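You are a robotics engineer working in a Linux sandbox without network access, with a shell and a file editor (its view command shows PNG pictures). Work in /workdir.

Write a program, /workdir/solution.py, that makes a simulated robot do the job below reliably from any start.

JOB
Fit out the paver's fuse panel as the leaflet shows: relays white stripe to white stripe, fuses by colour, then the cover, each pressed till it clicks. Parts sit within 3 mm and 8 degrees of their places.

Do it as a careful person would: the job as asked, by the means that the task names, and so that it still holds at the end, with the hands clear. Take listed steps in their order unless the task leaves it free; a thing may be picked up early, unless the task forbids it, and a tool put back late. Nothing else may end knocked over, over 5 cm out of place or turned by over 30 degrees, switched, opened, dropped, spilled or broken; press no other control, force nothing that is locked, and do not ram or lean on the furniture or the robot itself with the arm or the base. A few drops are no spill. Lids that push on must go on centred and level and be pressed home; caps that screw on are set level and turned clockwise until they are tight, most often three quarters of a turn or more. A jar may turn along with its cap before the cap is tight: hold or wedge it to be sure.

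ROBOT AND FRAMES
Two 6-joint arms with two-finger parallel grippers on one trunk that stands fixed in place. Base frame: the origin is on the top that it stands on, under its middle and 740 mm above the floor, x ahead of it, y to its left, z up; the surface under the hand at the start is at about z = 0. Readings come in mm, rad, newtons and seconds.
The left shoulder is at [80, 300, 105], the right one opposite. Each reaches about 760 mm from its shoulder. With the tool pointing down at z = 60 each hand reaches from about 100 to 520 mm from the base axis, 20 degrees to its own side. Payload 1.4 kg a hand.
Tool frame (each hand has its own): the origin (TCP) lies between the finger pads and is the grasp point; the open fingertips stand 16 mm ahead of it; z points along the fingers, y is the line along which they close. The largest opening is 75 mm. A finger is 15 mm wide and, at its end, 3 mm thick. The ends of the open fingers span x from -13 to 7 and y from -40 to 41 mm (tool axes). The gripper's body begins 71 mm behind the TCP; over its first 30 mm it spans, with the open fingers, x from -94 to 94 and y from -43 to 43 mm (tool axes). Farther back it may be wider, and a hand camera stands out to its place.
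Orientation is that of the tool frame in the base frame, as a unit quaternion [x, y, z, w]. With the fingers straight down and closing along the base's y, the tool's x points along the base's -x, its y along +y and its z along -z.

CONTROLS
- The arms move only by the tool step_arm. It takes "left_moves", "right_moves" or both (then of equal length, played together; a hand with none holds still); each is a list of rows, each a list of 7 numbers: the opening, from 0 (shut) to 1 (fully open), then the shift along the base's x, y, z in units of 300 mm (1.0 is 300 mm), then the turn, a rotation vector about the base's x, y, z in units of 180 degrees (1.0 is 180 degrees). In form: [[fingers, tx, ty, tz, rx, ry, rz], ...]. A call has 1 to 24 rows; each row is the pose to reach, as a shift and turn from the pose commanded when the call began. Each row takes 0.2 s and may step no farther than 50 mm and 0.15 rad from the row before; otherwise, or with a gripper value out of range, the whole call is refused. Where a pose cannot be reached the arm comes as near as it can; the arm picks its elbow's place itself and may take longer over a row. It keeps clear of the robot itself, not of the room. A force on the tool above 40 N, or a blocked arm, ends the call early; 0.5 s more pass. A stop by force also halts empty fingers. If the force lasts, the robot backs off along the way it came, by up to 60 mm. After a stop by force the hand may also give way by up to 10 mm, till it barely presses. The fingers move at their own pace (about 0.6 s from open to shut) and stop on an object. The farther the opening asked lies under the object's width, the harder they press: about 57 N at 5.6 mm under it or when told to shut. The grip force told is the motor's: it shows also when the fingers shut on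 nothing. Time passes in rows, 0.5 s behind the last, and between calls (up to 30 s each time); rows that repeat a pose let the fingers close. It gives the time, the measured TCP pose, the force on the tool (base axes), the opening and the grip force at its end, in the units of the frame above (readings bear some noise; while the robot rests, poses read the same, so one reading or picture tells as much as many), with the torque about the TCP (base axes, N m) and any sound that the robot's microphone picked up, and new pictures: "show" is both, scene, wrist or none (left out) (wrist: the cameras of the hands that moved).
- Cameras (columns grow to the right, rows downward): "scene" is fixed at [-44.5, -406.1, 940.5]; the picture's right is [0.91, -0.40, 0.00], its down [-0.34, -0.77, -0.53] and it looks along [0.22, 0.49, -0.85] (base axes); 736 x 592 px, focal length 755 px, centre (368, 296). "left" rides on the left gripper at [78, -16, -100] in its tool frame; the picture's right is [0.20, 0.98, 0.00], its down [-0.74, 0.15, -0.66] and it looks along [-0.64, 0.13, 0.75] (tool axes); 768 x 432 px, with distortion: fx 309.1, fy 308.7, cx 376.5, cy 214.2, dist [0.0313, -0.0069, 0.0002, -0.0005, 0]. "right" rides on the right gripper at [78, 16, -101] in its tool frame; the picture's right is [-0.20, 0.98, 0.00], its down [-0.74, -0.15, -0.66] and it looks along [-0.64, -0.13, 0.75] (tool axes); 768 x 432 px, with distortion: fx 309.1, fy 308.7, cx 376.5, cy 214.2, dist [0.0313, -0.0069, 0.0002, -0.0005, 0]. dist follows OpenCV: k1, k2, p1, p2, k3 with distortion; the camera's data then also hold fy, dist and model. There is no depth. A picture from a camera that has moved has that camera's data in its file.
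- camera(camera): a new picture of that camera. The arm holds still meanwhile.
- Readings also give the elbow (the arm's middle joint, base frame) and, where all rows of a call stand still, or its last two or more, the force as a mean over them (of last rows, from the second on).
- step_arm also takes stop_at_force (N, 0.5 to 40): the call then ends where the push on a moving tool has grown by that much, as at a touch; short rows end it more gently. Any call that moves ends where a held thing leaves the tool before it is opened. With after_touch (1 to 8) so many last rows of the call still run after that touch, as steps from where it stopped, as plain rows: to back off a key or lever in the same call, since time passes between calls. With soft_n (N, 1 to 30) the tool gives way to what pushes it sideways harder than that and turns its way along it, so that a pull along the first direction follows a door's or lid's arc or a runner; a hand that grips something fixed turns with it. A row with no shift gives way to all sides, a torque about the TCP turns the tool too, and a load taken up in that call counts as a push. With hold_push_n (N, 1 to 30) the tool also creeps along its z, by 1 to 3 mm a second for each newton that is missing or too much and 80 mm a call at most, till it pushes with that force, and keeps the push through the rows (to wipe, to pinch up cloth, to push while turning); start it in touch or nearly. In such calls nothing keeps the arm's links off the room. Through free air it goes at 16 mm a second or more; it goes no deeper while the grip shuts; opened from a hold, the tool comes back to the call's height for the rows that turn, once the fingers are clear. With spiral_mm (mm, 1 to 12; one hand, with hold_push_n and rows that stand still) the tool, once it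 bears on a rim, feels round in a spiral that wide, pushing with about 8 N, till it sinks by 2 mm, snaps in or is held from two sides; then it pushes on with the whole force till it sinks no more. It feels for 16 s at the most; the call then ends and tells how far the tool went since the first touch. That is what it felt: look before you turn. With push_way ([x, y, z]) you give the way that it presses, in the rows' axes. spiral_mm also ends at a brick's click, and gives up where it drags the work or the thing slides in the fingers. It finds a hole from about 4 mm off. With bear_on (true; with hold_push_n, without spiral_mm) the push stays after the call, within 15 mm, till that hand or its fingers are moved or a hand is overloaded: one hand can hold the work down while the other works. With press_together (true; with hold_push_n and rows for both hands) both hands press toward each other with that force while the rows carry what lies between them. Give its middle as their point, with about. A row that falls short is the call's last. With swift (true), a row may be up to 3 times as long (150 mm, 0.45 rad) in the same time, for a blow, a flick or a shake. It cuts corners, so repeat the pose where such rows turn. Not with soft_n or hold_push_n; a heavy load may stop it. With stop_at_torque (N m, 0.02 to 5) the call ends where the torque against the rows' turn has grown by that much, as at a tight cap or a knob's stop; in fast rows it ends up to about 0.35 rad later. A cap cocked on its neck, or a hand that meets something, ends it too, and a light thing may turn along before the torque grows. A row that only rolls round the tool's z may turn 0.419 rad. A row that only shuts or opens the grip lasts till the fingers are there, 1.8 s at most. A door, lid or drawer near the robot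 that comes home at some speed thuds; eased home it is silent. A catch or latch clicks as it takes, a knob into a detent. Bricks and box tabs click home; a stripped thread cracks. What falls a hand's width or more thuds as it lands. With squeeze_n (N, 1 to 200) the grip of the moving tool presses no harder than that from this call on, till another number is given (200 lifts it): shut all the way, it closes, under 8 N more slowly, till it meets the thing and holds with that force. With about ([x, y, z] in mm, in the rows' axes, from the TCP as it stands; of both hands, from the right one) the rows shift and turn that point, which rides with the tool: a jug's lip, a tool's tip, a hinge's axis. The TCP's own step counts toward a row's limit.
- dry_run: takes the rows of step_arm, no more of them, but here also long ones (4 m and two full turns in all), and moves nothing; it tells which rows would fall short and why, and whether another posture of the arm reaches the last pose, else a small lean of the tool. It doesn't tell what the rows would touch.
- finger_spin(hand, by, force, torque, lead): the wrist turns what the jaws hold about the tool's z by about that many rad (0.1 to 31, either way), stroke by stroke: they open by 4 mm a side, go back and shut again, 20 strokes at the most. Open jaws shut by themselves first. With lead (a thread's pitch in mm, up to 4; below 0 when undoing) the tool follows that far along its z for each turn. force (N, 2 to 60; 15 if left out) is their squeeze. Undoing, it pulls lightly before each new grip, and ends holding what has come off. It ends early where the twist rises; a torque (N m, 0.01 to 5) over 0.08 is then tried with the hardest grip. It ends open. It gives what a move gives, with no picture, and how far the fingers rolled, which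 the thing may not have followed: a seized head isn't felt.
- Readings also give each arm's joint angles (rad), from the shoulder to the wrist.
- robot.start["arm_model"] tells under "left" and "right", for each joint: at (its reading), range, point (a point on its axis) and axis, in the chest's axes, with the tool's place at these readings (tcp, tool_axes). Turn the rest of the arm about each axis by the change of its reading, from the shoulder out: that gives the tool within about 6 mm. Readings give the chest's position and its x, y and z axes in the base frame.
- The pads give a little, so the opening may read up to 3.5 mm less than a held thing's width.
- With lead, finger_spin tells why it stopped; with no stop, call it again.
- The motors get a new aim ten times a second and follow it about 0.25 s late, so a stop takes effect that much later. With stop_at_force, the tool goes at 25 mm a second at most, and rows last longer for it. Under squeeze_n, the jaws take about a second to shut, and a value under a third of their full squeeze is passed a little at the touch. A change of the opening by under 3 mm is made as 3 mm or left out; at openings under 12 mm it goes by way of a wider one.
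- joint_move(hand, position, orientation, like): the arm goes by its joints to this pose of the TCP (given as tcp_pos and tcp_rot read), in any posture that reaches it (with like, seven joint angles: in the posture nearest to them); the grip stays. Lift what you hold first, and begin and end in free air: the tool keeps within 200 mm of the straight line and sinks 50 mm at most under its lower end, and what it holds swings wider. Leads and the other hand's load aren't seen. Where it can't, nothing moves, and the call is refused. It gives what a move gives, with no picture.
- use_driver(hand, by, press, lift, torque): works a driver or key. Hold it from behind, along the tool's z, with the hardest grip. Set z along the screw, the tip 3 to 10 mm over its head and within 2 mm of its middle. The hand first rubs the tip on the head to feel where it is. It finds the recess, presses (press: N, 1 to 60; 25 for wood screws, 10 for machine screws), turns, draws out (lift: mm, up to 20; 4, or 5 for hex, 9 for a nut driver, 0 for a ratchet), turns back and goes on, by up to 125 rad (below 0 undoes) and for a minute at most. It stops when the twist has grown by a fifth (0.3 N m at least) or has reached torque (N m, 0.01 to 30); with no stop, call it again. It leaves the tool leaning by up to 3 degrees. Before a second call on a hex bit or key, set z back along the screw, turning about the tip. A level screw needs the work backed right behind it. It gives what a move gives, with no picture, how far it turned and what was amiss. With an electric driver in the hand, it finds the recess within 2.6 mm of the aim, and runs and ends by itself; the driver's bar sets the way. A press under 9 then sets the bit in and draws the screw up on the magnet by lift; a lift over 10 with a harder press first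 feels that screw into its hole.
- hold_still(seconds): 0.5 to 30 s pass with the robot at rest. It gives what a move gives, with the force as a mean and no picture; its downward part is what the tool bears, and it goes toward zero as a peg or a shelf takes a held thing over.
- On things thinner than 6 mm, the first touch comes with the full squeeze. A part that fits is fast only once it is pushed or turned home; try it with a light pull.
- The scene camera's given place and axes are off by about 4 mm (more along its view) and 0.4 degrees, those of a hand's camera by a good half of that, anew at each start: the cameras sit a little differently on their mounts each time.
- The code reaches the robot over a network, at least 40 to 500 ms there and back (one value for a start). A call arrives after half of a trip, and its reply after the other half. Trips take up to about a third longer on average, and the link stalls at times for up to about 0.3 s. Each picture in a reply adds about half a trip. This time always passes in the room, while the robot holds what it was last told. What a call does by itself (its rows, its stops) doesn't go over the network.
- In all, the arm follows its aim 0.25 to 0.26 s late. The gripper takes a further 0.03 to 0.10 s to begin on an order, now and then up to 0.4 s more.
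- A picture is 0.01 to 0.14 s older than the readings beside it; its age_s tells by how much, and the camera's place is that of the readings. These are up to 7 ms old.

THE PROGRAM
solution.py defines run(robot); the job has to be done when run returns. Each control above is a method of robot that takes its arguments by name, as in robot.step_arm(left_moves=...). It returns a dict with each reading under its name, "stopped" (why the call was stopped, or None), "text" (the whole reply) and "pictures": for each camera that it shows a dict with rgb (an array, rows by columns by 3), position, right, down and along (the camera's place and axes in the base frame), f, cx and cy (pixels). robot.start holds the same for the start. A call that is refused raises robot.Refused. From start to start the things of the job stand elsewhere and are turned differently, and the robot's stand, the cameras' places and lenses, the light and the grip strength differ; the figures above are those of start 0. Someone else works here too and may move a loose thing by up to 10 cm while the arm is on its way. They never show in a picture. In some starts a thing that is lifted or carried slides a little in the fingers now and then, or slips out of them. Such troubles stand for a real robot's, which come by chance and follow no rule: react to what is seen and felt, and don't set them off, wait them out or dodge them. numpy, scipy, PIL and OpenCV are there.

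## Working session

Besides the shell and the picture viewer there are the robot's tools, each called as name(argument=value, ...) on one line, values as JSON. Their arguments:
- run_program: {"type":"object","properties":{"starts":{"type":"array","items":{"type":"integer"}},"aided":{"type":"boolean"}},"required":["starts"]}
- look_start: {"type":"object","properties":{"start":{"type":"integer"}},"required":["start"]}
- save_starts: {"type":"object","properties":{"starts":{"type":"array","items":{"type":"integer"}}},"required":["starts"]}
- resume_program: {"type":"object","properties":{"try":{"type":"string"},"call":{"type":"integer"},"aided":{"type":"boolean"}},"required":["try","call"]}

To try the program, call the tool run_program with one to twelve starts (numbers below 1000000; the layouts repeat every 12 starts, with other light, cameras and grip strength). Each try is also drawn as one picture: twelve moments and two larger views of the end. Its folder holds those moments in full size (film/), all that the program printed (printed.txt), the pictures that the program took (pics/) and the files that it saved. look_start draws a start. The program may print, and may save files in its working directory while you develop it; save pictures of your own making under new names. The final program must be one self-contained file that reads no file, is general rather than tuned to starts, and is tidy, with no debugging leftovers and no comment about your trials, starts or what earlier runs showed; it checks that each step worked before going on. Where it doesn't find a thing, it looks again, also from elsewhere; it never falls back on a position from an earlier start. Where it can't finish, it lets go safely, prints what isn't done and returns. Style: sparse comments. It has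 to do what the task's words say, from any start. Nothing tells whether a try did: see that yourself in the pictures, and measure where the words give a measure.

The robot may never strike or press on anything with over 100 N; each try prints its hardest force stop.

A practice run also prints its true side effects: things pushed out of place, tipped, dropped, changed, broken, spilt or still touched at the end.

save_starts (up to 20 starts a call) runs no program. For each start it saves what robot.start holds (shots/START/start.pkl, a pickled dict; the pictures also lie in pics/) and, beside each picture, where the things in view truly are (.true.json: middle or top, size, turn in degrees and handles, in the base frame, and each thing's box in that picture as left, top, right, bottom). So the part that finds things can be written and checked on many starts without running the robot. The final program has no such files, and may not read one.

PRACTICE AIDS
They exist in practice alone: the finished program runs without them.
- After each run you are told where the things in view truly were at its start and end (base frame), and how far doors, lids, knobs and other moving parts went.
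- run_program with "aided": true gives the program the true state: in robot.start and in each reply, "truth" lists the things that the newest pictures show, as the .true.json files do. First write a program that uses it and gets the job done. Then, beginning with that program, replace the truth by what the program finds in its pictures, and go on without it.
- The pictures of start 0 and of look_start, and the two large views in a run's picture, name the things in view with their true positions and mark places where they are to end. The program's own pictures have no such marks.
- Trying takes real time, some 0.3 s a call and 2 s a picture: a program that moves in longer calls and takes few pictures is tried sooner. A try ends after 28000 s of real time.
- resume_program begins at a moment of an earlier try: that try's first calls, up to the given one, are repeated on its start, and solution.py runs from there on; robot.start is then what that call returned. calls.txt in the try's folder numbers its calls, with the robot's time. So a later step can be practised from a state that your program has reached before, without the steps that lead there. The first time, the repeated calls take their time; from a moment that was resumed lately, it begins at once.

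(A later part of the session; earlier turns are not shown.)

```bash
cd /workdir; grep -vE "  try|sight|down|push|way round" runs/020_start50/say.txt | awk '/^\[(8[89]|9|1[0-9][0-9]|2[0-3][0-9])/ || /^[a-z]/' | grep -v "^\[88\]   fit" | cut -c1-135 | head -60; grep -E "==|^[a-z]" runs/020_start50/say.txt | tail -12 | cut -c1-110
```

```text
[88] views 28 uncovered 62 of 888
[88] leaflet [114.13 -45.93   0.  ] -20.62 [0.61 0.89 0.56]
[88] bar pale [-114.81 -175.43   18.  ] -0.36 [0.63 0.87 0.67]
[88] bar dark [ 63.81 259.65  36.  ] 61.79 [0.84 0.81 0.69]
[88] found [('gre', 'err [-0.3  0.2 -0.1] tilt 90/90'), ('bro', 'err [ 0.2  0.  -0.1] tilt 90/90'), ('gre', 'err [-0.2  0.5 -1.3] tilt 
[88] == grey relay take left 4.67 [-85.  95.  24.] tilt 15 t=208
[92] recheck grey relay 0.79 [0.81 1.   1.  ] err [-0.2 -0.3 -0.1] tilt 90/90
[99] gripped 27.00 27.80
[101] measure grey relay 1.00 lean -105 [ 9.  -0.6 11.8] 0.69 err [-0.3  0.1 -0.2] tilt 90/90
[105] track grey relay 0.20 lean -105 [ 9.1 -0.5 11.8] 0.60 err [-0.6  0.2  0.4] tilt 90/91
[110] == grey relay take left 2.77 [-120.   71.   22.] tilt 40 t=277
[114] recheck grey relay 1.28 [0.66 1.   1.  ] err [ 0.2 -0.4 -0.1] tilt 90/90
[125] gripped 27.00 27.80
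[127] measure grey relay 29.82 lean 49 [-7.8 -0.2  4.9] 0.68 err [ 1.1 -0.4 -1.4] tilt 89/90
[131] track grey relay 0.40 lean 49 [-7.6  0.1  4.8] 0.52 err [ 0.7  0.9 -0.9] tilt 0/2
[140] == grey relay take left 0.55 [-111.   39.   39.] tilt 0 t=322
[142] recheck grey relay 40.60 [0.71 1.   1.  ] err [0.9 6.2 5. ] tilt 90/0
[142] == grey relay take right 3.32 [-116.   28.   30.] tilt 45 t=108
[150] recheck grey relay 48.67 [0.65 0.16 1.  ] err [-0.5  0.6  0.2] tilt 0/0
[156]   fit grey relay [ 22.36 141.4   11.95] [-0.12  0.2   0.97] 2 0.29 0.80 0.02
[156]   fit grey relay [-158.86  159.49   13.9 ] [-0.97  0.26  0.  ] 2 0.59 0.94 0.30
[156]   fit grey relay [150.63 328.26  11.56] [ 0.96 -0.27 -0.07] 1 0.23 0.42 0.30
[156]   fit grey relay [ 72.38 337.18  12.56] [ 0.86 -0.49 -0.16] 1 0.40 1.00 0.30
[156]   fit grey relay [-158.24  171.32   13.04] [-0.96  0.18  0.23] 2 0.22 0.88 0.10
[156]   fit grey relay [138.58 309.9   16.22] [ 0.84 -0.52 -0.17] 1 0.21 0.51 0.20
[156]   fit grey relay [-32.38 426.53  11.13] [-0.89  0.33  0.32] 2 0.22 1.00 0.17
[156]   fit grey relay [ 79.52 353.82   4.74] [ 0.87 -0.48 -0.14] 1 0.41 1.00 0.30
[156]   fit grey relay [-24.99 147.08   8.1 ] [-0.03  0.66  0.75] 2 0.28 0.88 0.30
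[156]   fit grey relay [-158.96  159.73   13.9 ] [-0.97  0.23  0.  ] 1 0.65 0.98 0.30
[158]   fit grey relay [ 72.89 366.31   9.89] [ 0.96  0.01 -0.27] 1 0.15 0.91 0.30
[158]   fit grey relay [ 23.78 152.05   8.15] [ 0.98 -0.2   0.05] 3 0.21 0.83 0.30
[158]   fit grey relay [ 72.43 337.29  12.5 ] [ 0.86 -0.49 -0.16] 1 0.40 1.00 0.30
[158]   fit grey relay [-158.88  159.39   13.9 ] [-0.97  0.26  0.  ] 3 0.49 0.88 0.30
[158]   fit grey relay [-32.38 426.53  11.13] [-0.89  0.33  0.32] 2 0.22 1.00 0.17
[158]   fit grey relay [ 65.39 317.48  27.75] [ 0.87 -0.47 -0.16] 1 0.40 1.00 0.30
[158]   fit grey relay [-43.37 412.29  19.35] [ 0.96  0.12 -0.26] 2 0.23 0.91 0.30
[158]   fit grey relay [-33.9  145.5    9.69] [-0.05  0.67  0.74] 3 0.22 0.93 0.30
[158]   fit grey relay [-89.76 467.04  15.13] [0.93 0.23 0.27] 2 0.16 0.94 0.30
[158]   fit grey relay [ -9.76 467.76   6.63] [-0.95  0.3  -0.01] 2 0.15 0.86 0.30
[214] views 58 uncovered 58 of 872
[214]   fit grey relay [ -36.75 -148.83   16.17] [-0.06 -0.95  0.3 ] 3 0.27 0.98 0.00
[214]   fit grey relay [-158.62  159.55   13.9 ] [-0.97  0.26  0.  ] 4 0.49 0.96 0.30
[214]   fit grey relay [-122.94 -135.29   13.39] [-1.    0.02  0.06] 4 0.32 0.92 0.14
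[214]   fit grey relay [ -46.58 -102.63   16.37] [ 0.1   0.96 -0.27] 4 0.20 0.82 0.30
[214]   fit grey relay [-113.58  -74.41   13.28] [0.06 0.06 1.  ] 3 0.35 0.99 0.01
[214]   fit grey relay [ 33.05 149.91  13.67] [ 0.6  -0.12  0.79] 4 0.22 0.87 0.03
[214]   fit grey relay [ 70.31 322.29  20.73] [ 0.88 -0.48  0.02] 4 0.23 0.99 0.30
[214]   fit grey relay [ 68.09 317.51  26.73] [ 0.89 -0.46 -0.  ] 4 0.22 0.97 0.06
[214]   fit grey relay [-98.16 379.33  47.94] [-0.42 -0.9   0.07] 4 0.31 0.63 0.01
[214]   fit grey relay [-51.45 357.29  30.03] [-0.44 -0.83 -0.34] 4 0.25 0.97 0.30
grey relay: it is nowhere to be seen
[220]   fit grey relay [-146.   -100.49   50.9 ] [-0.91  0.05 -0.4 ] 1 0.53 0.78 0.30
[220]   fit grey relay [  27.88 -143.92   20.68] [ 0.01  0.99 -0.17] 2 0.24 0.94 0.03
[220]   fit grey relay [-147.58  133.5    38.83] [-0.94  0.32 -0.14] 1 0.33 0.92 0.07
[220]   fit grey relay [-125.1   -55.27    8.01] [-0.9   0.07 -0.42] 2 0.43 0.99 0.03
[220]   fit grey relay [ -17.02 -135.9     9.47] [ 0.16 -0.94 -0.29] 2 0.20 0.79 0.30
[220]   fit grey relay [-146.25  -74.9    50.03] [-0.91  0.02 -0.4 ] 1 0.68 1.00 0.30
[220]   fit grey relay [-165.35  185.3     9.76] [-0.01 -0.97  0.26] 1 0.27 0.94 0.01
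[220]   fit grey relay [-158.19  158.33   13.9 ] [-0.97  0.24  0.  ] 1 0.58 0.93 0.30
[220]   fit grey relay [  29.3  -144.97   17.23] [0.35 0.15 0.93] 2 0.26 0.94 0.02
[295] == grey relay set_down right 2.46 [-192.   37.   38.] tilt 44 t=712
[321] == grey relay take left 0.55 [-200.   40.   39.] tilt 0 t=652
[337] == grey relay insert left 0.62 [  0. 100.  55.] tilt 2 t=769
[387] == brown relay take left 4.75 [-195.  -58.   23.] tilt 15 t=848
[400] == brown relay set_down left 4.63 [-258.   70.   27.] tilt 12 t=868
[413] == brown relay take right 2.85 [-255.   69.   22.] tilt 40 t=745
[431] == brown relay set_down right 2.31 [-54. 211.  32.] tilt 46 t=927
[442] == brown relay take left 0.55 [-51. 220.  39.] tilt 0 t=901
[452] == brown relay take left 0.55 [-51. 218.  39.] tilt 0 t=970
[460] == brown relay insert left 0.52 [ 0. 61. 56.] tilt 2 t=985
[482] == grey relay take left 4.85 [-157.  159.   23.] tilt 15 t=1023
[494] == grey relay set_down left 4.59 [-140.   39.   26.] tilt 15 t=1041
```

```bash
cd /workdir; ls; wc -l src/*.py; cat build.py; cat dev_tail.py; cat exp/o2.py; cat exp/sub.py
```

```text
build.py
dev_tail.py
exp
pics
runs
shots
solution.py
src
src_ctx3
src_ctx4
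src_ctx5
start0
v
  173 src/a_geom.py
  176 src/b_panel.py
  289 src/c_arm.py
  113 src/d_room.py
  194 src/e_fit.py
  145 src/f_parts.py
  197 src/g_bench.py
  136 src/h_find.py
  244 src/i_plan.py
  295 src/j_work.py
 1962 total
import sys,glob
# usage: build.py final | dev [extra.py ...] [run:start:call]
mode=sys.argv[1]; extra=[a for a in sys.argv[2:] if a.endswith('.py')]; res=[a for a in sys.argv[2:] if ':' in a]
s=''.join(open(f).read() for f in sorted(glob.glob('/workdir/src/*.py')))+''.join('\n'+open(f).read() for f in extra)
if mode=='final':
    s=''.join(l for l in s.splitlines(True) if not l.strip().startswith(('say(','note(')))
else:
    s+=open('/workdir/dev_tail.py').read()
    if res:
        n,st,c=res[0].split(':'); s=s.replace('RESUME = None',"RESUME = ('/workdir/runs/%03d_start%s/log.pkl', %s)"%(int(n),st,c))
open('/workdir/solution.py','w').write(s)
print(len(s.splitlines()),'lines')


# ================================================================ development recorder
import pickle, traceback, os, sys, time


class Recorder:
    def __init__(s, robot, replay=None):
        s.r, s.log, s.Refused = robot, [], robot.Refused
        s.replay = replay or []
        s.start = s.rec('start', {}, s.unpack(s.replay[0]) if s.replay else robot.start)

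    @staticmethod
    def unpack(d):
        r = {k: v for k, v in d.items() if k not in ('pics', 'call', 'notes', 'refused')}
        r['pictures'] = {c: dict(p, rgb=cv2.imdecode(p['rgb'], 1)[:, :, ::-1].copy()) for c, p in d['pics'].items()}
        return r

    def rec(s, name, kw, r):
        d = {k: v for k, v in r.items() if k != 'pictures'}
        d['pics'] = {c: {k: (v if k != 'rgb' else cv2.imencode('.png', v[:, :, ::-1])[1]) for k, v in p.items()}
                     for c, p in (r.get('pictures') or {}).items()}
        d['call'] = (name, kw); d['notes'] = {}; d['wall'] = time.time(); d['cpu'] = time.process_time()
        s.log.append(d)
        return r

    def __getattr__(s, name):
        def call(**kw):
            if len(s.log) < len(s.replay):
                d = s.replay[len(s.log)]
                if d['call'][0] != name: print('REPLAY DIVERGES', len(s.log), name, d['call'][0])
                if 'refused' in d:
                    s.log.append(d); raise s.Refused(d['refused'])
                return s.rec(name, kw, s.unpack(d))
            try:
                r = getattr(s.r, name)(**kw)
            except s.Refused as e:
                s.rec(name, kw, {'refused': str(e)}); print('REFUSED', len(s.log) - 1, name, e)
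                raise
            if r.get('stopped'): print('  [%d] STOPPED' % len(s.log), r['stopped'])
            return s.rec(name, kw, r)
        return call


def note(**kw):
    REC.log[-1]['notes'].update(kw)


def say(*a):
    if len(REC.log) >= len(REC.replay): print('[%d]' % (len(REC.log) - 1), *['%.2f' % x if isinstance(x, float) else x for x in a])


def watch(f):
    global FITTER
    FITTER = f


def audit(part, pose):
    truth = REC.log[-1].get('truth')
    if not truth: return ''
    guess = inv(FITTER.stand)
    known = [shift(330, y, 0) for y in (150, 50, 0, -50)] + [frame(rz(-45 * s), (410, 155 * s, 0)) for s in (1, -1)]
    W = min(known, key=lambda T: norm(T[:3, 3] - guess[:3, 3]))
    c = apply(W @ pose, (0, 0, part.shape.bottom / 2))
    ts = [t for t in truth if t['name'].endswith(part.name)]
    if not ts: return 'unseen'
    t = min(ts, key=lambda t: norm(t['centre'] - c))
    return 'err %s tilt %.0f/%s' % (((c - t['centre']) @ W[:3, :3]).round(1), angle(pose[:3, 2], UP), t.get('tilt'))


np.set_printoptions(precision=2, suppress=True, linewidth=170)
_run = run
RESUME = None
TAIL = 1


def run(robot):
    global REC
    real_out = sys.stdout
    sys.stdout = open('say.txt', 'w')
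    replay = None
    if RESUME:
        replay = pickle.load(open(RESUME[0], 'rb'))[:RESUME[1] + 1]
    REC = Recorder(robot, replay)
    try:
        _run(REC)
    except BaseException:
        traceback.print_exc(file=sys.stdout)
    finally:
        pickle.dump(REC.log, open('log.pkl', 'wb'))
        sys.stdout.close(); sys.stdout = real_out
        print(''.join(open('say.txt').readlines()[-TAIL:])[-200 * TAIL:])
        print('calls', len(REC.log), 'pics', sum(len(d['pics']) for d in REC.log), 'cpu %.0f' % time.process_time())
ORDER = lambda relays, fuses: relays * 2 + fuses * 2 + relays + fuses
TIME_LIMIT = 1900.
def sub(f,a,b):
    f='/workdir/src/'+f if '/' not in f else f
    s=open(f).read(); assert s.count(a)==1,(f,s.count(a),a); open(f,'w').write(s.replace(a,b))
```

```bash
cd /workdir; cat src/a_geom.py src/b_panel.py
```

```text
"""Fit out the paver's fuse panel: relays, fuses, cover."""
import collections
import contextlib
import copy
import functools
import itertools
import math

import cv2
import numpy as np
from scipy.spatial.transform import Rotation

norm = np.linalg.norm
UP = np.array([0., 0., 1.])


class Trouble(Exception):
    """A step did not work out; it may be tried again."""


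class Barred(Trouble):
    """A move was not begun, for want of room."""


# ---------------------------------------------------------------- geometry

def rotation(vector):
    return cv2.Rodrigues(np.array(vector, float))[0]


def rotvec(R):
    return Rotation.from_matrix(R).as_rotvec()


def cos_sin(deg):
    return math.cos(math.radians(deg)), math.sin(math.radians(deg))


def rx(deg):
    c, s = cos_sin(deg)
    return np.array([[1, 0, 0], [0, c, -s], [0, s, c]])


def ry(deg):
    c, s = cos_sin(deg)
    return np.array([[c, 0, s], [0, 1, 0], [-s, 0, c]])


def rz(deg):
    c, s = cos_sin(deg)
    return np.array([[c, -s, 0], [s, c, 0], [0, 0, 1]])


def wrap(deg):
    return (deg + 180) % 360 - 180


def frame(R=None, p=(0, 0, 0)):
    T = np.eye(4)
    if R is not None:
        T[:3, :3] = R
    T[:3, 3] = p
    return T


def shift(x=0., y=0., z=0.):
    return frame(None, (x, y, z))


def raised(T, height):
    return shift(0, 0, height) @ T


def inv(T):
    return frame(T[:3, :3].T, -T[:3, :3].T @ T[:3, 3])


def apply(T, points):
    return np.asarray(points, float) @ T[:3, :3].T + T[:3, 3]


def nudged(T, step):
    """T moved by step[:3] and turned about its own origin by step[3:], in base axes."""
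    return frame(rotation(step[3:]) @ T[:3, :3], T[:3, 3] + step[:3])


def gap(A, B):
    """The step that takes B to A."""
    return np.r_[A[:3, 3] - B[:3, 3], rotvec(A[:3, :3] @ B[:3, :3].T)]


def unit(v):
    return v / np.maximum(norm(v, axis=-1, keepdims=True), 1e-9)


def heading(v):
    return math.degrees(math.atan2(v[1], v[0]))


def angle(a, b):
    return float(np.degrees(np.arccos(np.clip(unit(a) @ unit(b), -1, 1))))


def tool(p, yaw=0., pitch=0., roll=0.):
    """Fingers down, camera looking along yaw; pitch swings the fingers that way."""
    return frame(rz(yaw) @ ry(-pitch) @ rx(roll) @ np.diag([-1., 1., -1.]), p)


def spaced(reach, step):
    return step * np.arange(-(reach // step), reach // step + 1)


def corners(lo, hi):
    return np.array(list(itertools.product(*zip(lo, hi))), float)


# ---------------------------------------------------------------- pictures

class View:
    """A picture with its lens and the best estimate of its camera's pose."""

    def __init__(self, picture):
        self.rgb = np.ascontiguousarray(picture['rgb'], np.uint8)
        self.size = np.array(self.rgb.shape[1::-1])
        self.f = np.array([picture['f'], picture.get('fy', picture['f'])], float)
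        self.c = np.array([picture['cx'], picture['cy']], float)
        self.dist = np.array(picture.get('dist', np.zeros(5)), float)
        axes = np.array([picture['right'], picture['down'], picture['along']], float).T
        self.read = frame(Rotation.from_matrix(axes).as_matrix(), picture['position'])
        self.pose = self.read
        self.blind = np.zeros(self.rgb.shape[:2], np.uint8)

    def project(self, points, pose=None):
        X = apply(inv(self.pose if pose is None else pose), points)
        z = np.maximum(X[..., 2], 5.)
        x, y = X[..., 0] / z, X[..., 1] / z
        k1, k2, p1, p2, k3 = self.dist
        r = np.minimum(x * x + y * y, 3.)
        g = 1 + r * (k1 + r * (k2 + r * k3))
        u = x * g + 2 * p1 * x * y + p2 * (r + 2 * x * x)
        v = y * g + 2 * p2 * x * y + p1 * (r + 2 * y * y)
        return np.stack([u, v], -1) * self.f + self.c

    def rays(self, pixels):
        K = np.array([[self.f[0], 0, self.c[0]], [0, self.f[1], self.c[1]], [0, 0, 1]])
        xy = cv2.undistortPoints(np.array(pixels, float).reshape(-1, 1, 2), K, self.dist)[:, 0]
        return unit(np.c_[xy, np.ones(len(xy))] @ self.pose[:3, :3].T)

    def on_level(self, pixels, z):
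        rays, eye = self.rays(pixels), self.pose[:3, 3]
        return eye + rays * ((z - eye[2]) / np.minimum(rays[:, 2], -1e-3))[:, None]

    def sample(self, pixels, image=None, border=0):
        image, shape = self.rgb if image is None else image, np.shape(pixels)[:-1]
        count = math.prod(shape)
        rows = np.zeros((count // 256 + 1, 256, 2), np.float32)
        rows.reshape(-1, 2)[:count] = np.reshape(pixels, (-1, 2))
        out = cv2.remap(image, rows, None, cv2.INTER_LINEAR, borderValue=(border,) * 4)
        return out.reshape(-1, *image.shape[2:])[:count].reshape(shape + image.shape[2:]).astype(np.float32)

    def sees(self, pixels):
        return self.sample(pixels, self.blind, 255) == 0

    def hide(self, points, grow):
        """Marks the outline of a convex body as blind."""
        hull = cv2.convexHull(self.project(points).round().astype(np.int32))
        cv2.fillConvexPoly(self.blind, hull, 255)
        cv2.polylines(self.blind, [hull], True, 255, 2 * grow)


def grid(xs, ys, z):
    X, Y = np.meshgrid(xs, ys, indexing='ij')
    return np.stack([X, Y, np.full(X.shape, float(z))], -1)


# ---------------------------------------------------------------- the panel
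# Panel frame: on the table under the block's middle, x towards the colour tags, y towards the relays.

BLOCK_TOP = 36.
SLOT_Y = -15. - 19. * np.arange(6)
SOCKET_Y = 99. - 40. * np.arange(3)
SLOT_COLOURS = ('orange', 'yellow', 'green', 'blue', 'green', 'red')
SOCKET_COLOURS = ('grey', 'brown', 'grey')
HUES = dict(red=357., orange=22., yellow=51., green=135., blue=222.)

# Printed marks: middle, half sizes and inked area. Tags, numbers, stripes, names, plate lettering.
MARKS = np.array(
    [(20.5, y, BLOCK_TOP, 3., 5., 51.) for y in SLOT_Y]
    + [(-20.5, y + d, BLOCK_TOP, 3.5, 5.5, a)
       for y, d, a in zip(SLOT_Y, (-.2, -.1, -.15, .1, -.15, 0.), (49, 50, 53, 55, 55, 56))]
    + [(-20.3, y, BLOCK_TOP, 2., 10.5, 80.) for y in SOCKET_Y]
    + [(21.15, 98.85, BLOCK_TOP, 3.2, 9., 80.), (21.1, 58.95, BLOCK_TOP, 2.6, 12., 94.),
       (21.1, 18.7, BLOCK_TOP, 3.2, 12., 108.)]
    + [(-41.75, 17.95, BLOCK_TOP - 26., 4.5, 21., 255.), (-41.95, -25.3, BLOCK_TOP - 26., 4.5, 13., 131.)])


def hue_sat(rgb):
    hsv = cv2.cvtColor(np.asarray(rgb, np.float32).reshape(-1, 1, 3) / 255, cv2.COLOR_RGB2HSV)
    hsv = hsv.reshape(np.shape(rgb))
    return hsv[..., 0], hsv[..., 1]


def hue_gap(a, b):
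    return np.abs(wrap(a - b))


def bright_spots(view, where, xs, ys):
    """Small bright patches at the block's height: places in the frame `where`, and colours."""
    pixels = view.project(apply(where, grid(xs, ys, BLOCK_TOP)))
    image = view.sample(pixels)
    value = cv2.GaussianBlur(image.max(2), (0, 0), 1.)
    value[~view.sees(pixels)] = 255
    ground = cv2.morphologyEx(value, cv2.MORPH_OPEN, np.ones((13, 13)))
    peak = cv2.dilate(value, np.ones((7, 7)))
    mask = (value - ground > np.maximum(.22 * ground, 16)) & (value > (ground + peak) / 2 - 6)
    count, labels, stats, middles = cv2.connectedComponentsWithStats(
        cv2.morphologyEx(mask.astype(np.uint8), cv2.MORPH_CLOSE, np.ones((3, 3))))
    places, colours = [], []
    for k in range(1, count):
        x, y, w, h, area = stats[k]
        if 20 < area < 260 and max(w, h) < 34:
            places.append((xs[0] + middles[k, 1], ys[0] + middles[k, 0]))
            colours.append(image[y:y + h, x:x + w][labels[y:y + h, x:x + w] == k].mean(0))
    return np.array(places).reshape(-1, 2), np.array(colours).reshape(-1, 3)


def match_marks(places, colours, guess, gate):
    """Pairs of mark and spot under a map of the marks onto the spots."""
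    hue, sat = hue_sat(colours)
    far = norm(guess[:, None] - places[None], axis=2)
    for k, name in enumerate(SLOT_COLOURS):
        far[k, (hue_gap(hue, HUES[name]) > 24) | (sat < .3)] = 1e3
    far[6:, sat > .45] = 1e3
    return [(k, j) for k, j in enumerate(far.argmin(1)) if far[k, j] < gate]


def grow_match(places, colours, pairs):
    model = np.c_[MARKS[:18, :2], np.ones(18)]
    for gate in (5., 4.5, 4.):
        k, j = np.array(pairs).T
        a, b = model[k, 0] + 1j * model[k, 1], places[j] @ [1, 1j]
        scale = np.vdot(a - a.mean(), b - b.mean()) / max(np.vdot(a - a.mean(), a - a.mean()).real, 1e-9)
        z = (model[:, 0] + 1j * model[:, 1] - a.mean()) * (scale if len(k) > 1 else 1) + b.mean()
        guess = np.c_[z.real, z.imag]
        if len(k) > 5 and np.ptp(model[k, 0]) > 30 and np.ptp(model[k, 1]) > 50:
            guess = model @ np.linalg.lstsq(model[k], places[j], rcond=None)[0]
        pairs = match_marks(places, colours, guess, gate)
        if len(pairs) < 2:
            break
    return pairs


def solve_camera(view, points, pixels, noise, prior, spread):
    """The camera's pose that best explains known points, and what they tell of it."""
    pose = view.pose
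    hold = np.diag(1 / np.square(spread))
    for _ in range(8):
        now = view.project(points, pose)
        J = np.stack([(view.project(points, nudged(pose, 1e-4 * e)) - now) / 1e-4 for e in np.eye(6)], -1)
        miss = norm(pixels - now, axis=1)
        scale = np.maximum(2 * noise, 2 * np.median(miss))
        weight = 1 / noise ** 2 / (1 + (miss / scale) ** 2) ** 2
        info = np.einsum('n,nai,naj->ij', weight, J, J)
        pull = np.einsum('n,nai,na->i', weight, J, pixels - now)
        pose = nudged(pose, np.linalg.solve(info + hold, pull + hold @ gap(prior, pose)))
    return pose, info, norm(pixels - view.project(points, pose), axis=1)


def find_panel(view, stand):
    """Searches a whole picture for the panel; its pose as this picture has it, or None."""
    places, colours = bright_spots(view, stand, np.arange(130., 680.), np.arange(-480., 480.))
    if len(places) < 8:
        return None
    hue, sat = hue_sat(colours)
    tags = [np.flatnonzero((hue_gap(hue, HUES[c]) < 24) & (sat > .3)) for c in SLOT_COLOURS]
    best = []
    for a, b in itertools.combinations(range(6), 2):
        for i, j in itertools.product(tags[a], tags[b]):
            if .8 < norm(places[i] - places[j]) / (19. * (b - a)) < 1.25:
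                best = max(best, grow_match(places, colours, [(a, i), (b, j)]), key=len)
    if len(best) < 9 or sum(k < 6 for k, _ in best) < 3:
        return None
    k, j = np.array(best).T
    a, b = MARKS[k, :2] @ [1, 1j], places[j] @ [1, 1j]
    turn = np.exp(1j * np.angle(np.vdot(a - a.mean(), b - b.mean())))
    origin = b.mean() - turn * a.mean()
    return stand @ frame(rz(np.angle(turn, deg=True)), (origin.real, origin.imag, 0))


def measure_mark(view, k, margin):
    x, y, z, hx, hy, inked = MARKS[k]
    step = .33
    xs, ys = np.arange(-hx - margin, hx + margin + .01, step), np.arange(-hy - margin, hy + margin + .01, step)
    for _ in range(4):
        patch = grid(x + xs - xs.mean(), y + ys - ys.mean(), z)
        pixels = view.project(patch)
        image = view.sample(pixels)
        if k < 6:
            value = image @ np.float32([.2, .5, .3]) + .5 * np.ptp(image, axis=2)
        else:
            value = image.mean(2) if k < 18 else image[..., 0]
        rim = np.r_[value[0], value[-1], value[:, 0], value[:, -1]]
        ground, top = np.median(rim), np.percentile(value, 92)
        if top - ground < 16 or not view.sees(pixels[::3, ::3]).all():
            return None
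        weight = np.clip((value - ground) / (top - ground) - .3, 0, .5)
        x, y = np.tensordot(weight, patch[..., :2], 2) / weight.sum()
    area = (weight > .2).sum() * step ** 2
    if np.percentile(np.abs(rim - ground), 97) > .42 * (top - ground) or not .72 < area / inked < 1.4:
        return None
    return view.project((x, y, z))


def match_panel(view, reach):
    """Marks and their pixels, for a view that may be off by up to `reach`."""
    places, colours = bright_spots(view, np.eye(4), np.arange(-35. - reach, 35. + reach),
                                   np.arange(-130. - reach, 125. + reach))
    best, score = [], 0.
    for k, j in itertools.product(range(18), range(len(places))):
        off = places[j] - MARKS[k, :2]
        if norm(off) < reach:
            pairs = match_marks(places, colours, MARKS[:18, :2] + off, 3.5)
            if len(pairs) >= max(3, len(best) - 3):
                pairs = grow_match(places, colours, pairs)
                if len(pairs) - norm(off) / reach > score:
                    best, score = pairs, len(pairs) - norm(off) / reach
    k, j = np.array(best, int).reshape(-1, 2).T
    return k, view.project(np.c_[places[j], np.full(len(j), BLOCK_TOP)])


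def sight_panel(view, usable, reach):
    """The camera's pose as the panel's marks give it, with its information matrix, or None."""
    prior, spread = view.pose, np.repeat([4 * reach, reach / 60], 3)
    try:
        if reach > 2.5:
            k, pixels = match_panel(view, reach + 3)
            if len(k) < 5:
                return None
            view.pose = solve_camera(view, MARKS[k, :3], pixels, np.full(len(k), .8), prior, spread)[0]
        for margin in (2.2, 1.8):
            found = {k: measure_mark(view, k, margin) for k in np.flatnonzero(usable)}
            k = np.array([k for k in found if found[k] is not None], int)
            if len(k) < 6:
                return None
            view.pose, info, miss = solve_camera(view, MARKS[k, :3], np.array([found[i] for i in k]),
                                                 np.where(k < 18, .15, .25), prior, spread)
        return (view.pose, info) if (miss < .6).sum() >= max(6, .7 * len(k)) else None
    finally:
        view.pose = prior
```

```bash
cd /workdir; cat src/c_arm.py src/d_room.py
```

```text
# ---------------------------------------------------------------- the arms
# Joint angles are in degrees. Poses are true poses in the panel's frame unless they are called read.

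JOINTS = [0, 1, 3, 4, 5, 6]
WRIST = np.array([-44., 0., -166.3])
FOREARM = np.array([-60., 0., 245.])
BACKLASH = np.array([.2, .08, .02, .06, .11, .08])
PLAY = np.array([[.55, .95, .9, 1.1, 1., .9], [.55, 1.1, 1.2, 1.25, 1.05, .9]])
STIFFNESS = np.array([80., 80., 80., 10., 10., 10.]) * np.radians(1)

# What sets the true arm apart from its readings: joint zeros, sag, base and camera mount.
ZERO, SAG, BASE, MOUNT = slice(0, 6), slice(6, 12), slice(12, 18), slice(18, 24)
FAULTS = np.r_[np.zeros(6), 0, .04, .03, .4, .65, 0, np.zeros(12)]
FAULT_SPREAD = np.r_[.5, .7, .9, 3, 2.5, 3.5, .001, .03, .06, .08, .1, .001,
                     30, 30, 8, .012, .016, .08, 2.5, 2.5, 2.5, .004, .004, .004]


def chain(q, side):
    """The tool's read pose, and the places and axes of the joints."""
    R1 = rz(-side * q[0])
    R2, R3, R4 = R1 @ ry(q[1]), R1 @ ry(q[1] + q[2]), R1 @ ry(q[1] + q[2] + q[3])
    R6 = R4 @ rx(side * (90 - q[4])) @ rz(-side * q[5])
    foot = np.array([60., 300. * side, 105.])
    shoulder = foot + 20 * R1[:, 0]
    elbow = shoulder + 264 * R2[:, 2]
    knuckle = elbow + R3 @ FOREARM
    wrist = knuckle + 74 * R4[:, 2]
    axes = [-side * UP, R1[:, 1], R1[:, 1], R1[:, 1], -side * R4[:, 0], -side * R6[:, 2]]
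    return frame(R6, wrist - R6 @ WRIST), np.array([foot, shoulder, elbow, knuckle, wrist, wrist]), np.array(axes)


def joints_for(T, side):
    """The inverse of chain, with the elbow up, or None."""
    wrist = apply(T, WRIST) - (60., 300. * side, 105.)
    swing = heading(wrist)
    R = rz(-swing) @ T[:3, :3]
    lean = heading((R[2, 2], R[0, 2]))
    roll = math.degrees(math.asin(min(1., max(-1., R[1, 2]))))
    spin = heading((rx(roll) @ ry(-lean) @ R)[:, 0])
    c, s = cos_sin(lean)
    out, up = math.hypot(wrist[0], wrist[1]) - 20 - 74 * s, wrist[2] - 74 * c
    length = math.hypot(FOREARM[0], FOREARM[2])
    bend = (out ** 2 + up ** 2 - 264 ** 2 - length ** 2) / (2 * 264 * length)
    if abs(bend) > .97:
        return None
    q1 = heading((up, out)) - heading((264 + length * bend, length * math.sqrt(1 - bend ** 2)))
    q2 = math.degrees(math.acos(bend)) - heading(FOREARM[[2, 0]])
    return np.array([-side * swing, q1, q2, wrap(lean - q1 - q2), 90 + side * roll, -side * spin])


def jacobian(places, axes, point):
    return np.vstack([np.cross(axes, point - places).T, axes.T])


def gravity_torque(q, side):
    T, places, axes = chain(q, side)
    links = np.array([places[1:3].mean(0), places[2:4].mean(0), places[4], apply(T, (-44, 0, -100))])
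    weight = 9.81e-3 * np.array([1.47, .98, .87, .9]) * (np.arange(6)[:, None] <= [1, 2, 3, 5])
    lever = weight @ links - weight.sum(1)[:, None] * places
    return axes[:, 1] * lever[:, 0] - axes[:, 0] * lever[:, 1]


def hand_pieces(width):
    """The two fingers and their rail as convex bodies in the tool's frame."""
    outline = [(5, 0, 16), (-8, 0, 16), (5, 3, 16), (-8, 3, 16), (5, 2, -53), (-72, 2, -53), (5, 23, -53),
               (-72, 23, -53), (5, 2, -66), (-80, 2, -66), (5, 23, -66), (-80, 23, -66)]
    finger = np.array(outline, float) + (0, width / 2, 0)
    return finger, finger * (1, -1, 1), corners((-90, -62, -90), (-2, 62, -63))


class Arm:
    """One arm: its calibration, and moves that allow for the play in its soft joints."""

    def __init__(self, robot, name):
        self.robot, self.name, self.side = robot, name, 1 if name == 'left' else -1
        self.limits = np.degrees(np.array(robot.start['arm_model'][name]['range'])[JOINTS])
        self.stand = np.eye(4)
        self.faults, self.doubt = FAULTS.copy(), np.diag(FAULT_SPREAD ** 2)
        self.sightings = []
        self.opening = 1.
        self.aim = None
        self.clicks, self.part = 0, None
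        self.take(robot.start)
        self.mount = inv(self.read) @ View(robot.start['pictures'][name]).read
        self.start = self.home = self.aim = self.q
        self.play = PLAY.copy()
        self.lost = True

    def take(self, reply):
        self.reply = dict(reply, pictures=dict(reply.get('pictures') or {}))
        self.clicks += any(word in str(reply.get('heard')) for word in ('snap', 'click'))
        self.read = frame(Rotation.from_quat(reply[self.name + '_tcp_rot']).as_matrix(), reply[self.name + '_tcp_pos'])
        self.q = np.degrees(np.array(reply[self.name + '_joint angles'])[JOINTS])
        solved = joints_for(self.read, self.side)
        if solved is not None and np.abs(solved - self.q).max() < .5:
            self.q = (self.q + solved) / 2
        if self.aim is not None:
            self.q -= BACKLASH * np.tanh((self.aim - self.q) / .23)
        self.width = reply[self.name + '_width']
        return reply

    def posture(self, swing, out, height, pitch):
        """Joint angles for a hand that is swung outward round its shoulder."""
        return joints_for(frame(rz(swing * self.side), (60, 300 * self.side, 0)) @ tool((out, 0, height), 0, pitch), self.side)

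    def base(self):
        foot = self.stand @ shift(60., 300. * self.side)
        return nudged(foot, self.faults[BASE]) @ shift(-60., -300. * self.side)

    def slack(self, q):
        return self.faults[ZERO] + self.faults[SAG] * gravity_torque(q, self.side)

    def pose(self, q=None):
        q = self.q if q is None else q
        return self.base() @ chain(q + self.slack(q), self.side)[0]

    def eye(self):
        return nudged(self.mount, self.faults[MOUNT])

    def solve(self, T, margin=3.):
        """The joint readings that put the tool at T, or None."""
        true = joints_for(inv(self.base()) @ T, self.side)
        if true is None:
            return None
        q = true - self.slack(true - self.slack(true))
        return q if (q > self.limits[:, 0] + margin).all() and (q < self.limits[:, 1] - margin).all() else None

    def predict(self, q):
        """The camera's pose, and how it changes with each fault."""
        base, (T, places, axes) = self.base(), chain(q + self.slack(q), self.side)
        camera = base @ T @ self.eye()
        J = jacobian(apply(base, places), axes @ base[:3, :3].T, camera[:3, 3]) * np.radians(1)
        whole = np.eye(6)
        whole[:3, 3:] = np.cross(np.eye(3), camera[:3, 3] - apply(base, (60., 300. * self.side, 0))).T
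        mount = np.kron(np.eye(2), (base @ T)[:3, :3])
        return camera, np.hstack([J, J * gravity_torque(q, self.side), whole, mount])

    def calibrate(self):
        hold = np.diag(FAULT_SPREAD ** -2.)
        for _ in range(3):
            H, g = hold.copy(), hold @ (FAULTS - self.faults)
            for view in self.sightings:
                camera, F = self.predict(view.q)
                miss = gap(view.sighted, camera)
                weight = view.weight / (1 + miss @ view.weight @ miss / 40 * (len(self.sightings) > 4))
                H += F.T @ weight @ F
                g += F.T @ weight @ miss
            self.faults += np.linalg.solve(H, g)
        self.doubt = np.linalg.inv(H)

    def leeway(self, q):
        """How far the hand keeps from where the robot guards its own body."""
        T, places, _ = chain(q, self.side)
        balls = hand_balls(75, self.side)
        balls = balls[balls[:, 2] < 0]
        points, upper = apply(T, balls[:, :3]), places[2] - places[1]
        share = np.clip((points - places[1]) @ upper / (upper @ upper), 0, 1)
        far = np.minimum(norm(points - places[1] - share[:, None] * upper, axis=1) - 34, BODY.distances(points).min(0))
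        return (far - balls[:, 3]).min()

    def call(self, name, **arguments):
        try:
            return getattr(self.robot, name)(**arguments)
        except self.robot.Refused as refusal:
            raise Trouble(f'{name} was refused: {refusal}') from None

    def reset(self):
        """Makes the commanded pose known again; only in free air."""
        T = chain(self.q, self.side)[0]
        self.aim = self.q
        self.take(self.call(
            'joint_move', hand=self.name, position=T[:3, 3].tolist(),
            orientation=Rotation.from_matrix(T[:3, :3]).as_quat().tolist(), like=np.insert(np.radians(self.q), 2, 0.).tolist()))
        self.lost = False

    def moves(self, aims):
        start = chain(self.aim, self.side)[0]
        steps = [gap(chain(aim, self.side)[0], start) for aim in aims]
        return [[self.opening, *map(float, step[:3] / 300), *map(float, step[3:] / np.pi)] for step in steps]

    def may_go(self, aims):
        return 'fall short' not in self.call('dry_run', **{self.name + '_moves': self.moves(aims)})['text']

    def send(self, aims, hold=1, show=None, wary=False, **options):
        """Commands a run of joint angles."""
        rows, last = [], self.aim
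        for aim in aims:
            aim = np.clip(aim, self.limits[:, 0] + .3, self.limits[:, 1] - .3)
            for count in itertools.count(1):
                part = np.linspace(last, aim, count + 1)
                poses = [chain(a, self.side)[0] for a in part]
                steps = np.array([gap(b, a) for a, b in zip(poses, poses[1:])])
                if norm(steps[:, :3], axis=1).max() < 48 and norm(steps[:, 3:], axis=1).max() < .145:
                    break
            rows += list(part[1:])
            last = aim
        rows += [last] * hold
        while rows:
            moves = self.moves(rows[:24])
            count = next((k for k, move in enumerate(moves) if norm(move[4:]) > .9), len(moves))
            near = wary or len(aims) and any(a[2] > 135 or self.leeway(a) < 40 for a in rows[:count])
            if near and not self.may_go(rows[:count]):
                raise Barred(f'the {self.name} arm would come too near the robot')
            if show and count == len(rows):
                options['show'] = show
            reply = self.call('step_arm', **{self.name + '_moves': moves[:count]}, **options)
            self.aim, rows = rows[count - 1], rows[count:]
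            self.take(reply)
            if reply['stopped'] or 'out of reach' in reply['text']:
                self.aim, self.lost = self.q, True
                raise Trouble(f"the {self.name} arm stopped: {reply['stopped'] or 'out of reach'}")

    def lead(self, path, insist=False):
        """Aims that drag each joint along a path through its play; one that is to stay is eased, so as not to creep."""
        aims, last, offset = [], self.q, self.aim - self.q
        for q in path:
            moves = np.abs(q - last) > .06
            up, down = self.play[0], -self.play[1]
            if insist:
                up, down = np.maximum(up, offset), np.minimum(down, offset)
            eased = np.clip(offset, -.6 * self.play[1], .6 * self.play[0]) if insist else offset
            offset = np.where(moves, np.where(q > last, up, down), eased)
            last = np.where(moves, q, last)
            aims.append(last + offset)
        return aims

    def jacobian(self, point):
        base, (_, places, axes) = self.base(), chain(self.q + self.slack(self.q), self.side)
        return jacobian(apply(base, places), axes @ base[:3, :3].T, point) * np.radians(1)

    def settle(self, T, tip=(0, 0, 16), within=.7, tries=6, lever=50.):
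        """Works a point of the tool onto its place, mostly with the finer joints of the wrist."""
        weight = np.array([1, 1, .5, 50, 50, lever])
        for attempt in range(tries + 1):
            now = self.pose()
            miss = gap(T @ shift(*tip), now @ shift(*tip)) * weight
            if max(norm(miss[:3]) / within, norm(miss[3:]) / 1.2) < 1 + attempt / 8 or attempt == tries:
                return
            J = self.jacobian(apply(now, tip)) * weight[:, None]
            free = (np.abs(np.linalg.lstsq(J, miss, rcond=None)[0]) > .25) | (np.arange(6) > 2)
            step, before = np.zeros(6), self.q
            step[free] = np.linalg.lstsq(J[:, free], miss, rcond=None)[0]
            try:
                self.send(self.lead([self.q + step], True))
            except Barred:
                return
            offset, moved = self.aim - self.q, np.abs(self.q - before) > .2
            for way, seen in zip(self.play, (offset, -offset)):
                way += .3 * (moved & (np.abs(seen - way) < .4 * way)) * (seen - way)

    def follow(self, poses, **options):
        path = [self.solve(T, -15.) for T in poses]
        if any(q is None for q in path):
            raise Trouble('out of reach')
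        self.send(self.lead(path), **options)

    def slide(self, T, pace=15., **options):
        """Moves the tool along a straight line."""
        start = self.pose()
        step = gap(T, start)
        count = math.ceil(max(norm(step[:3]) / pace, np.degrees(norm(step[3:])) / 5, 1))
        self.follow([nudged(start, step * k / count) for k in range(1, count + 1)], **options)

    def grip(self, width, hold=4, squeeze=200, **options):
        self.opening = float(np.clip(width / 75., 0, 1))
        self.send([], hold, squeeze_n=squeeze, **options)

    def push(self, T, tip, force, **options):
        """Bears down with a point of the tool, on the vertical through its place at T."""
        T = raised(T, apply(self.pose(), tip)[2] - apply(T, tip)[2])
        give = -force * 1e-3 * self.jacobian(apply(T, tip))[2] / np.radians(1) / STIFFNESS
        q = self.solve(T, -9.)
        aim = (self.q if q is None else q) + give + np.tanh(give / .3) * self.play.mean(0)
        self.send(np.linspace(self.aim, aim, 3)[1:], **options)

    def blinkered(self, picture, width, grow):
        view = View(picture)
        view.arm, view.q, view.pose = self, self.q, self.eye()
        for piece in hand_pieces(width):
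            view.hide(piece, grow)
        view.pose = self.pose() @ self.eye()
        return view

    def view(self):
        """The picture of the last reply, or a new one."""
        picture = self.reply['pictures'].pop(self.name, None)
        return self.blinkered(picture or self.robot.camera(camera=self.name)['pictures'][self.name], self.width, 2)


# ---------------------------------------------------------------- keeping clear

def box(T, lo, hi, radius=0.):
    lo, hi = np.array(lo, float), np.array(hi, float)
    return inv(T @ shift(*(lo + hi) / 2)), (hi - lo) / 2, radius


def rod(a, b, radius):
    along = unit(b - a)
    across = unit(np.cross(along, (.6, .7, .39)))
    return box(frame(np.c_[across, np.cross(along, across), along], a), (0, 0, 0), (0, 0, norm(b - a)), radius)


def pierces(a, b, half):
    """Whether the lines from a to b pass through a box round the origin."""
    way = b - a
    way = np.where(np.abs(way) < 1e-6, 1e-6, way)
    middle, spread = -a / way, half / np.abs(way)
    return np.maximum((middle - spread).max(-1), 0) < np.minimum((middle + spread).min(-1), 1)


class Room:
    """Obstacles as boxes with rounded edges."""

    def __init__(self, boxes):
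        self.boxes = list(boxes)
        self.T, self.half, self.radius = (np.array(column) for column in zip(*self.boxes))

    def local(self, points):
        return points @ self.T[:, :3, :3].transpose(0, 2, 1) + self.T[:, None, :3, 3]

    def distances(self, points):
        """From each box to each point; below zero inside."""
        out = np.abs(self.local(points)) - self.half[:, None]
        x, y, z = out[..., 0], out[..., 1], out[..., 2]
        outside = np.sqrt(np.maximum(x, 0) ** 2 + np.maximum(y, 0) ** 2 + np.maximum(z, 0) ** 2)
        return outside + np.minimum(np.maximum(np.maximum(x, y), z), 0) - self.radius[:, None]

    def gaps(self, arm, q, width, load=np.zeros((0, 3))):
        """How near the arm and its load come to each box, and last to the robot's own body."""
        T, places, axes = chain(q + arm.slack(q), arm.side)
        balls = hand_balls(round(width), arm.side)
        motor = places[4] + 62 * arm.side * axes[4]
        links = np.vstack([np.linspace(places[2], places[3], 6), (places[3] + places[4]) / 2, motor])
        points = apply(arm.base(), np.vstack([apply(T, balls[:, :3]), links, apply(T, load)]))
        radii = np.r_[balls[:, 3], np.full(len(links), 48.), np.zeros(len(load))]
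        return np.r_[(self.distances(points) - radii).min(1), arm.leeway(q)]

    def hides(self, eye, points):
        half = (self.half + self.radius[:, None])[:, None]
        return pierces(self.local(eye[None]), self.local(points), half).any(0)


@functools.lru_cache(None)
def hand_balls(width, side):
    """Balls that outline a hand in its tool's frame: middles and radii."""
    balls = []
    for z in (16, 10, 3, -6, -18, -32, -46, -62):
        back, thick = -9 - .92 * (16 - z), min(3 + .28 * (16 - z), 23)
        balls += [(x, s * (width / 2 + y), z, 0) for x in np.linspace(back, 6, 3 + (16 - z) // 14)
                  for y in (0, thick) for s in (1, -1)]
    balls += [(x, y, -84, 18) for x in (-78, -44, -11) for y in (-46, -15, 15, 46)]
    balls += [(x, -16 * side * x / 78, -100, r) for x, r in ((25, 14), (50, 14), (78, 22))]
    balls += [(-44, 0, z, 38) for z in (-125, -150, -175)]
    return np.array(balls)


def arm_boxes(arm, q=None, radius=45.):
    q = arm.q if q is None else q
    T, places, _ = chain(q, arm.side)
    joints = apply(arm.base(), np.vstack([places[1:5], apply(T, (-44, 0, -80))]))
    return [rod(a, b, radius) for a, b in zip(joints, joints[1:])] + [box(arm.pose(q), (-94, -62, -120), (98, 62, 16))]


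def robot_boxes(stand):
    boxes = [box(stand, (0, 0, -50), (0, 0, 40), 52.), box(stand, (-150, -8, 0), (0, 8, 900), 18.)]
    boxes += [box(stand, (60, y, 0), (60, y, 100), 46.) for y in (300, -300)]
    return boxes + [box(stand, (20, y - 102, -5), (100, y + 102, 4)) for y in (300, -300)]


BODY = Room(robot_boxes(np.eye(4))[:2] + [box(np.eye(4), (60, y, 0), (60, y, 100), 68.) for y in (300, -300)])


def route(arm, goal, room, margin):
    """Joint angles that lead to the goal clear of the room, or None."""
    lever = np.array([8., 8., 6., 5., 5., 3.])
    width = max(arm.width, 75 * arm.opening)
    load = apply(arm.part.held, arm.part.shape.hull) if arm.part else np.zeros((0, 3))
    ends = [room.gaps(arm, q, width, load) for q in (arm.q, goal)]
    margin = np.minimum(margin, np.minimum(*ends) - 1.5)

    def leg(a, b):
        path = np.linspace(a, b, math.ceil(norm((b - a) * lever) / 30) + 2)[1:]
        order = np.argsort((np.arange(len(path)) * .618 + .5) % 1)
        return list(path) if all((room.gaps(arm, path[k], width, load) > margin).all() for k in order) else None

    lifts = sorted(itertools.product((0, 6, 14, 28, 45), (0, 8, 18, 35)), key=sum)
    detours = [np.array([0, -a, -b, (a + b) / 2, 0, 0]) for a, b in lifts]
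    for detour in detours + list(np.random.default_rng(0).normal(0, 22, (80, 6))):
        for shares in ((.5,), (.05, .95)):
            stops = [np.clip(arm.q + share * (goal - arm.q) + detour, arm.limits[:, 0] + 3, arm.limits[:, 1] - 3)
                     for share in shares]
            path = []
            for a, b in zip([arm.q] + stops, stops + [goal]):
                part = leg(a, b)
                if part is None:
                    break
                path += part
            else:
                return path
    return None
```

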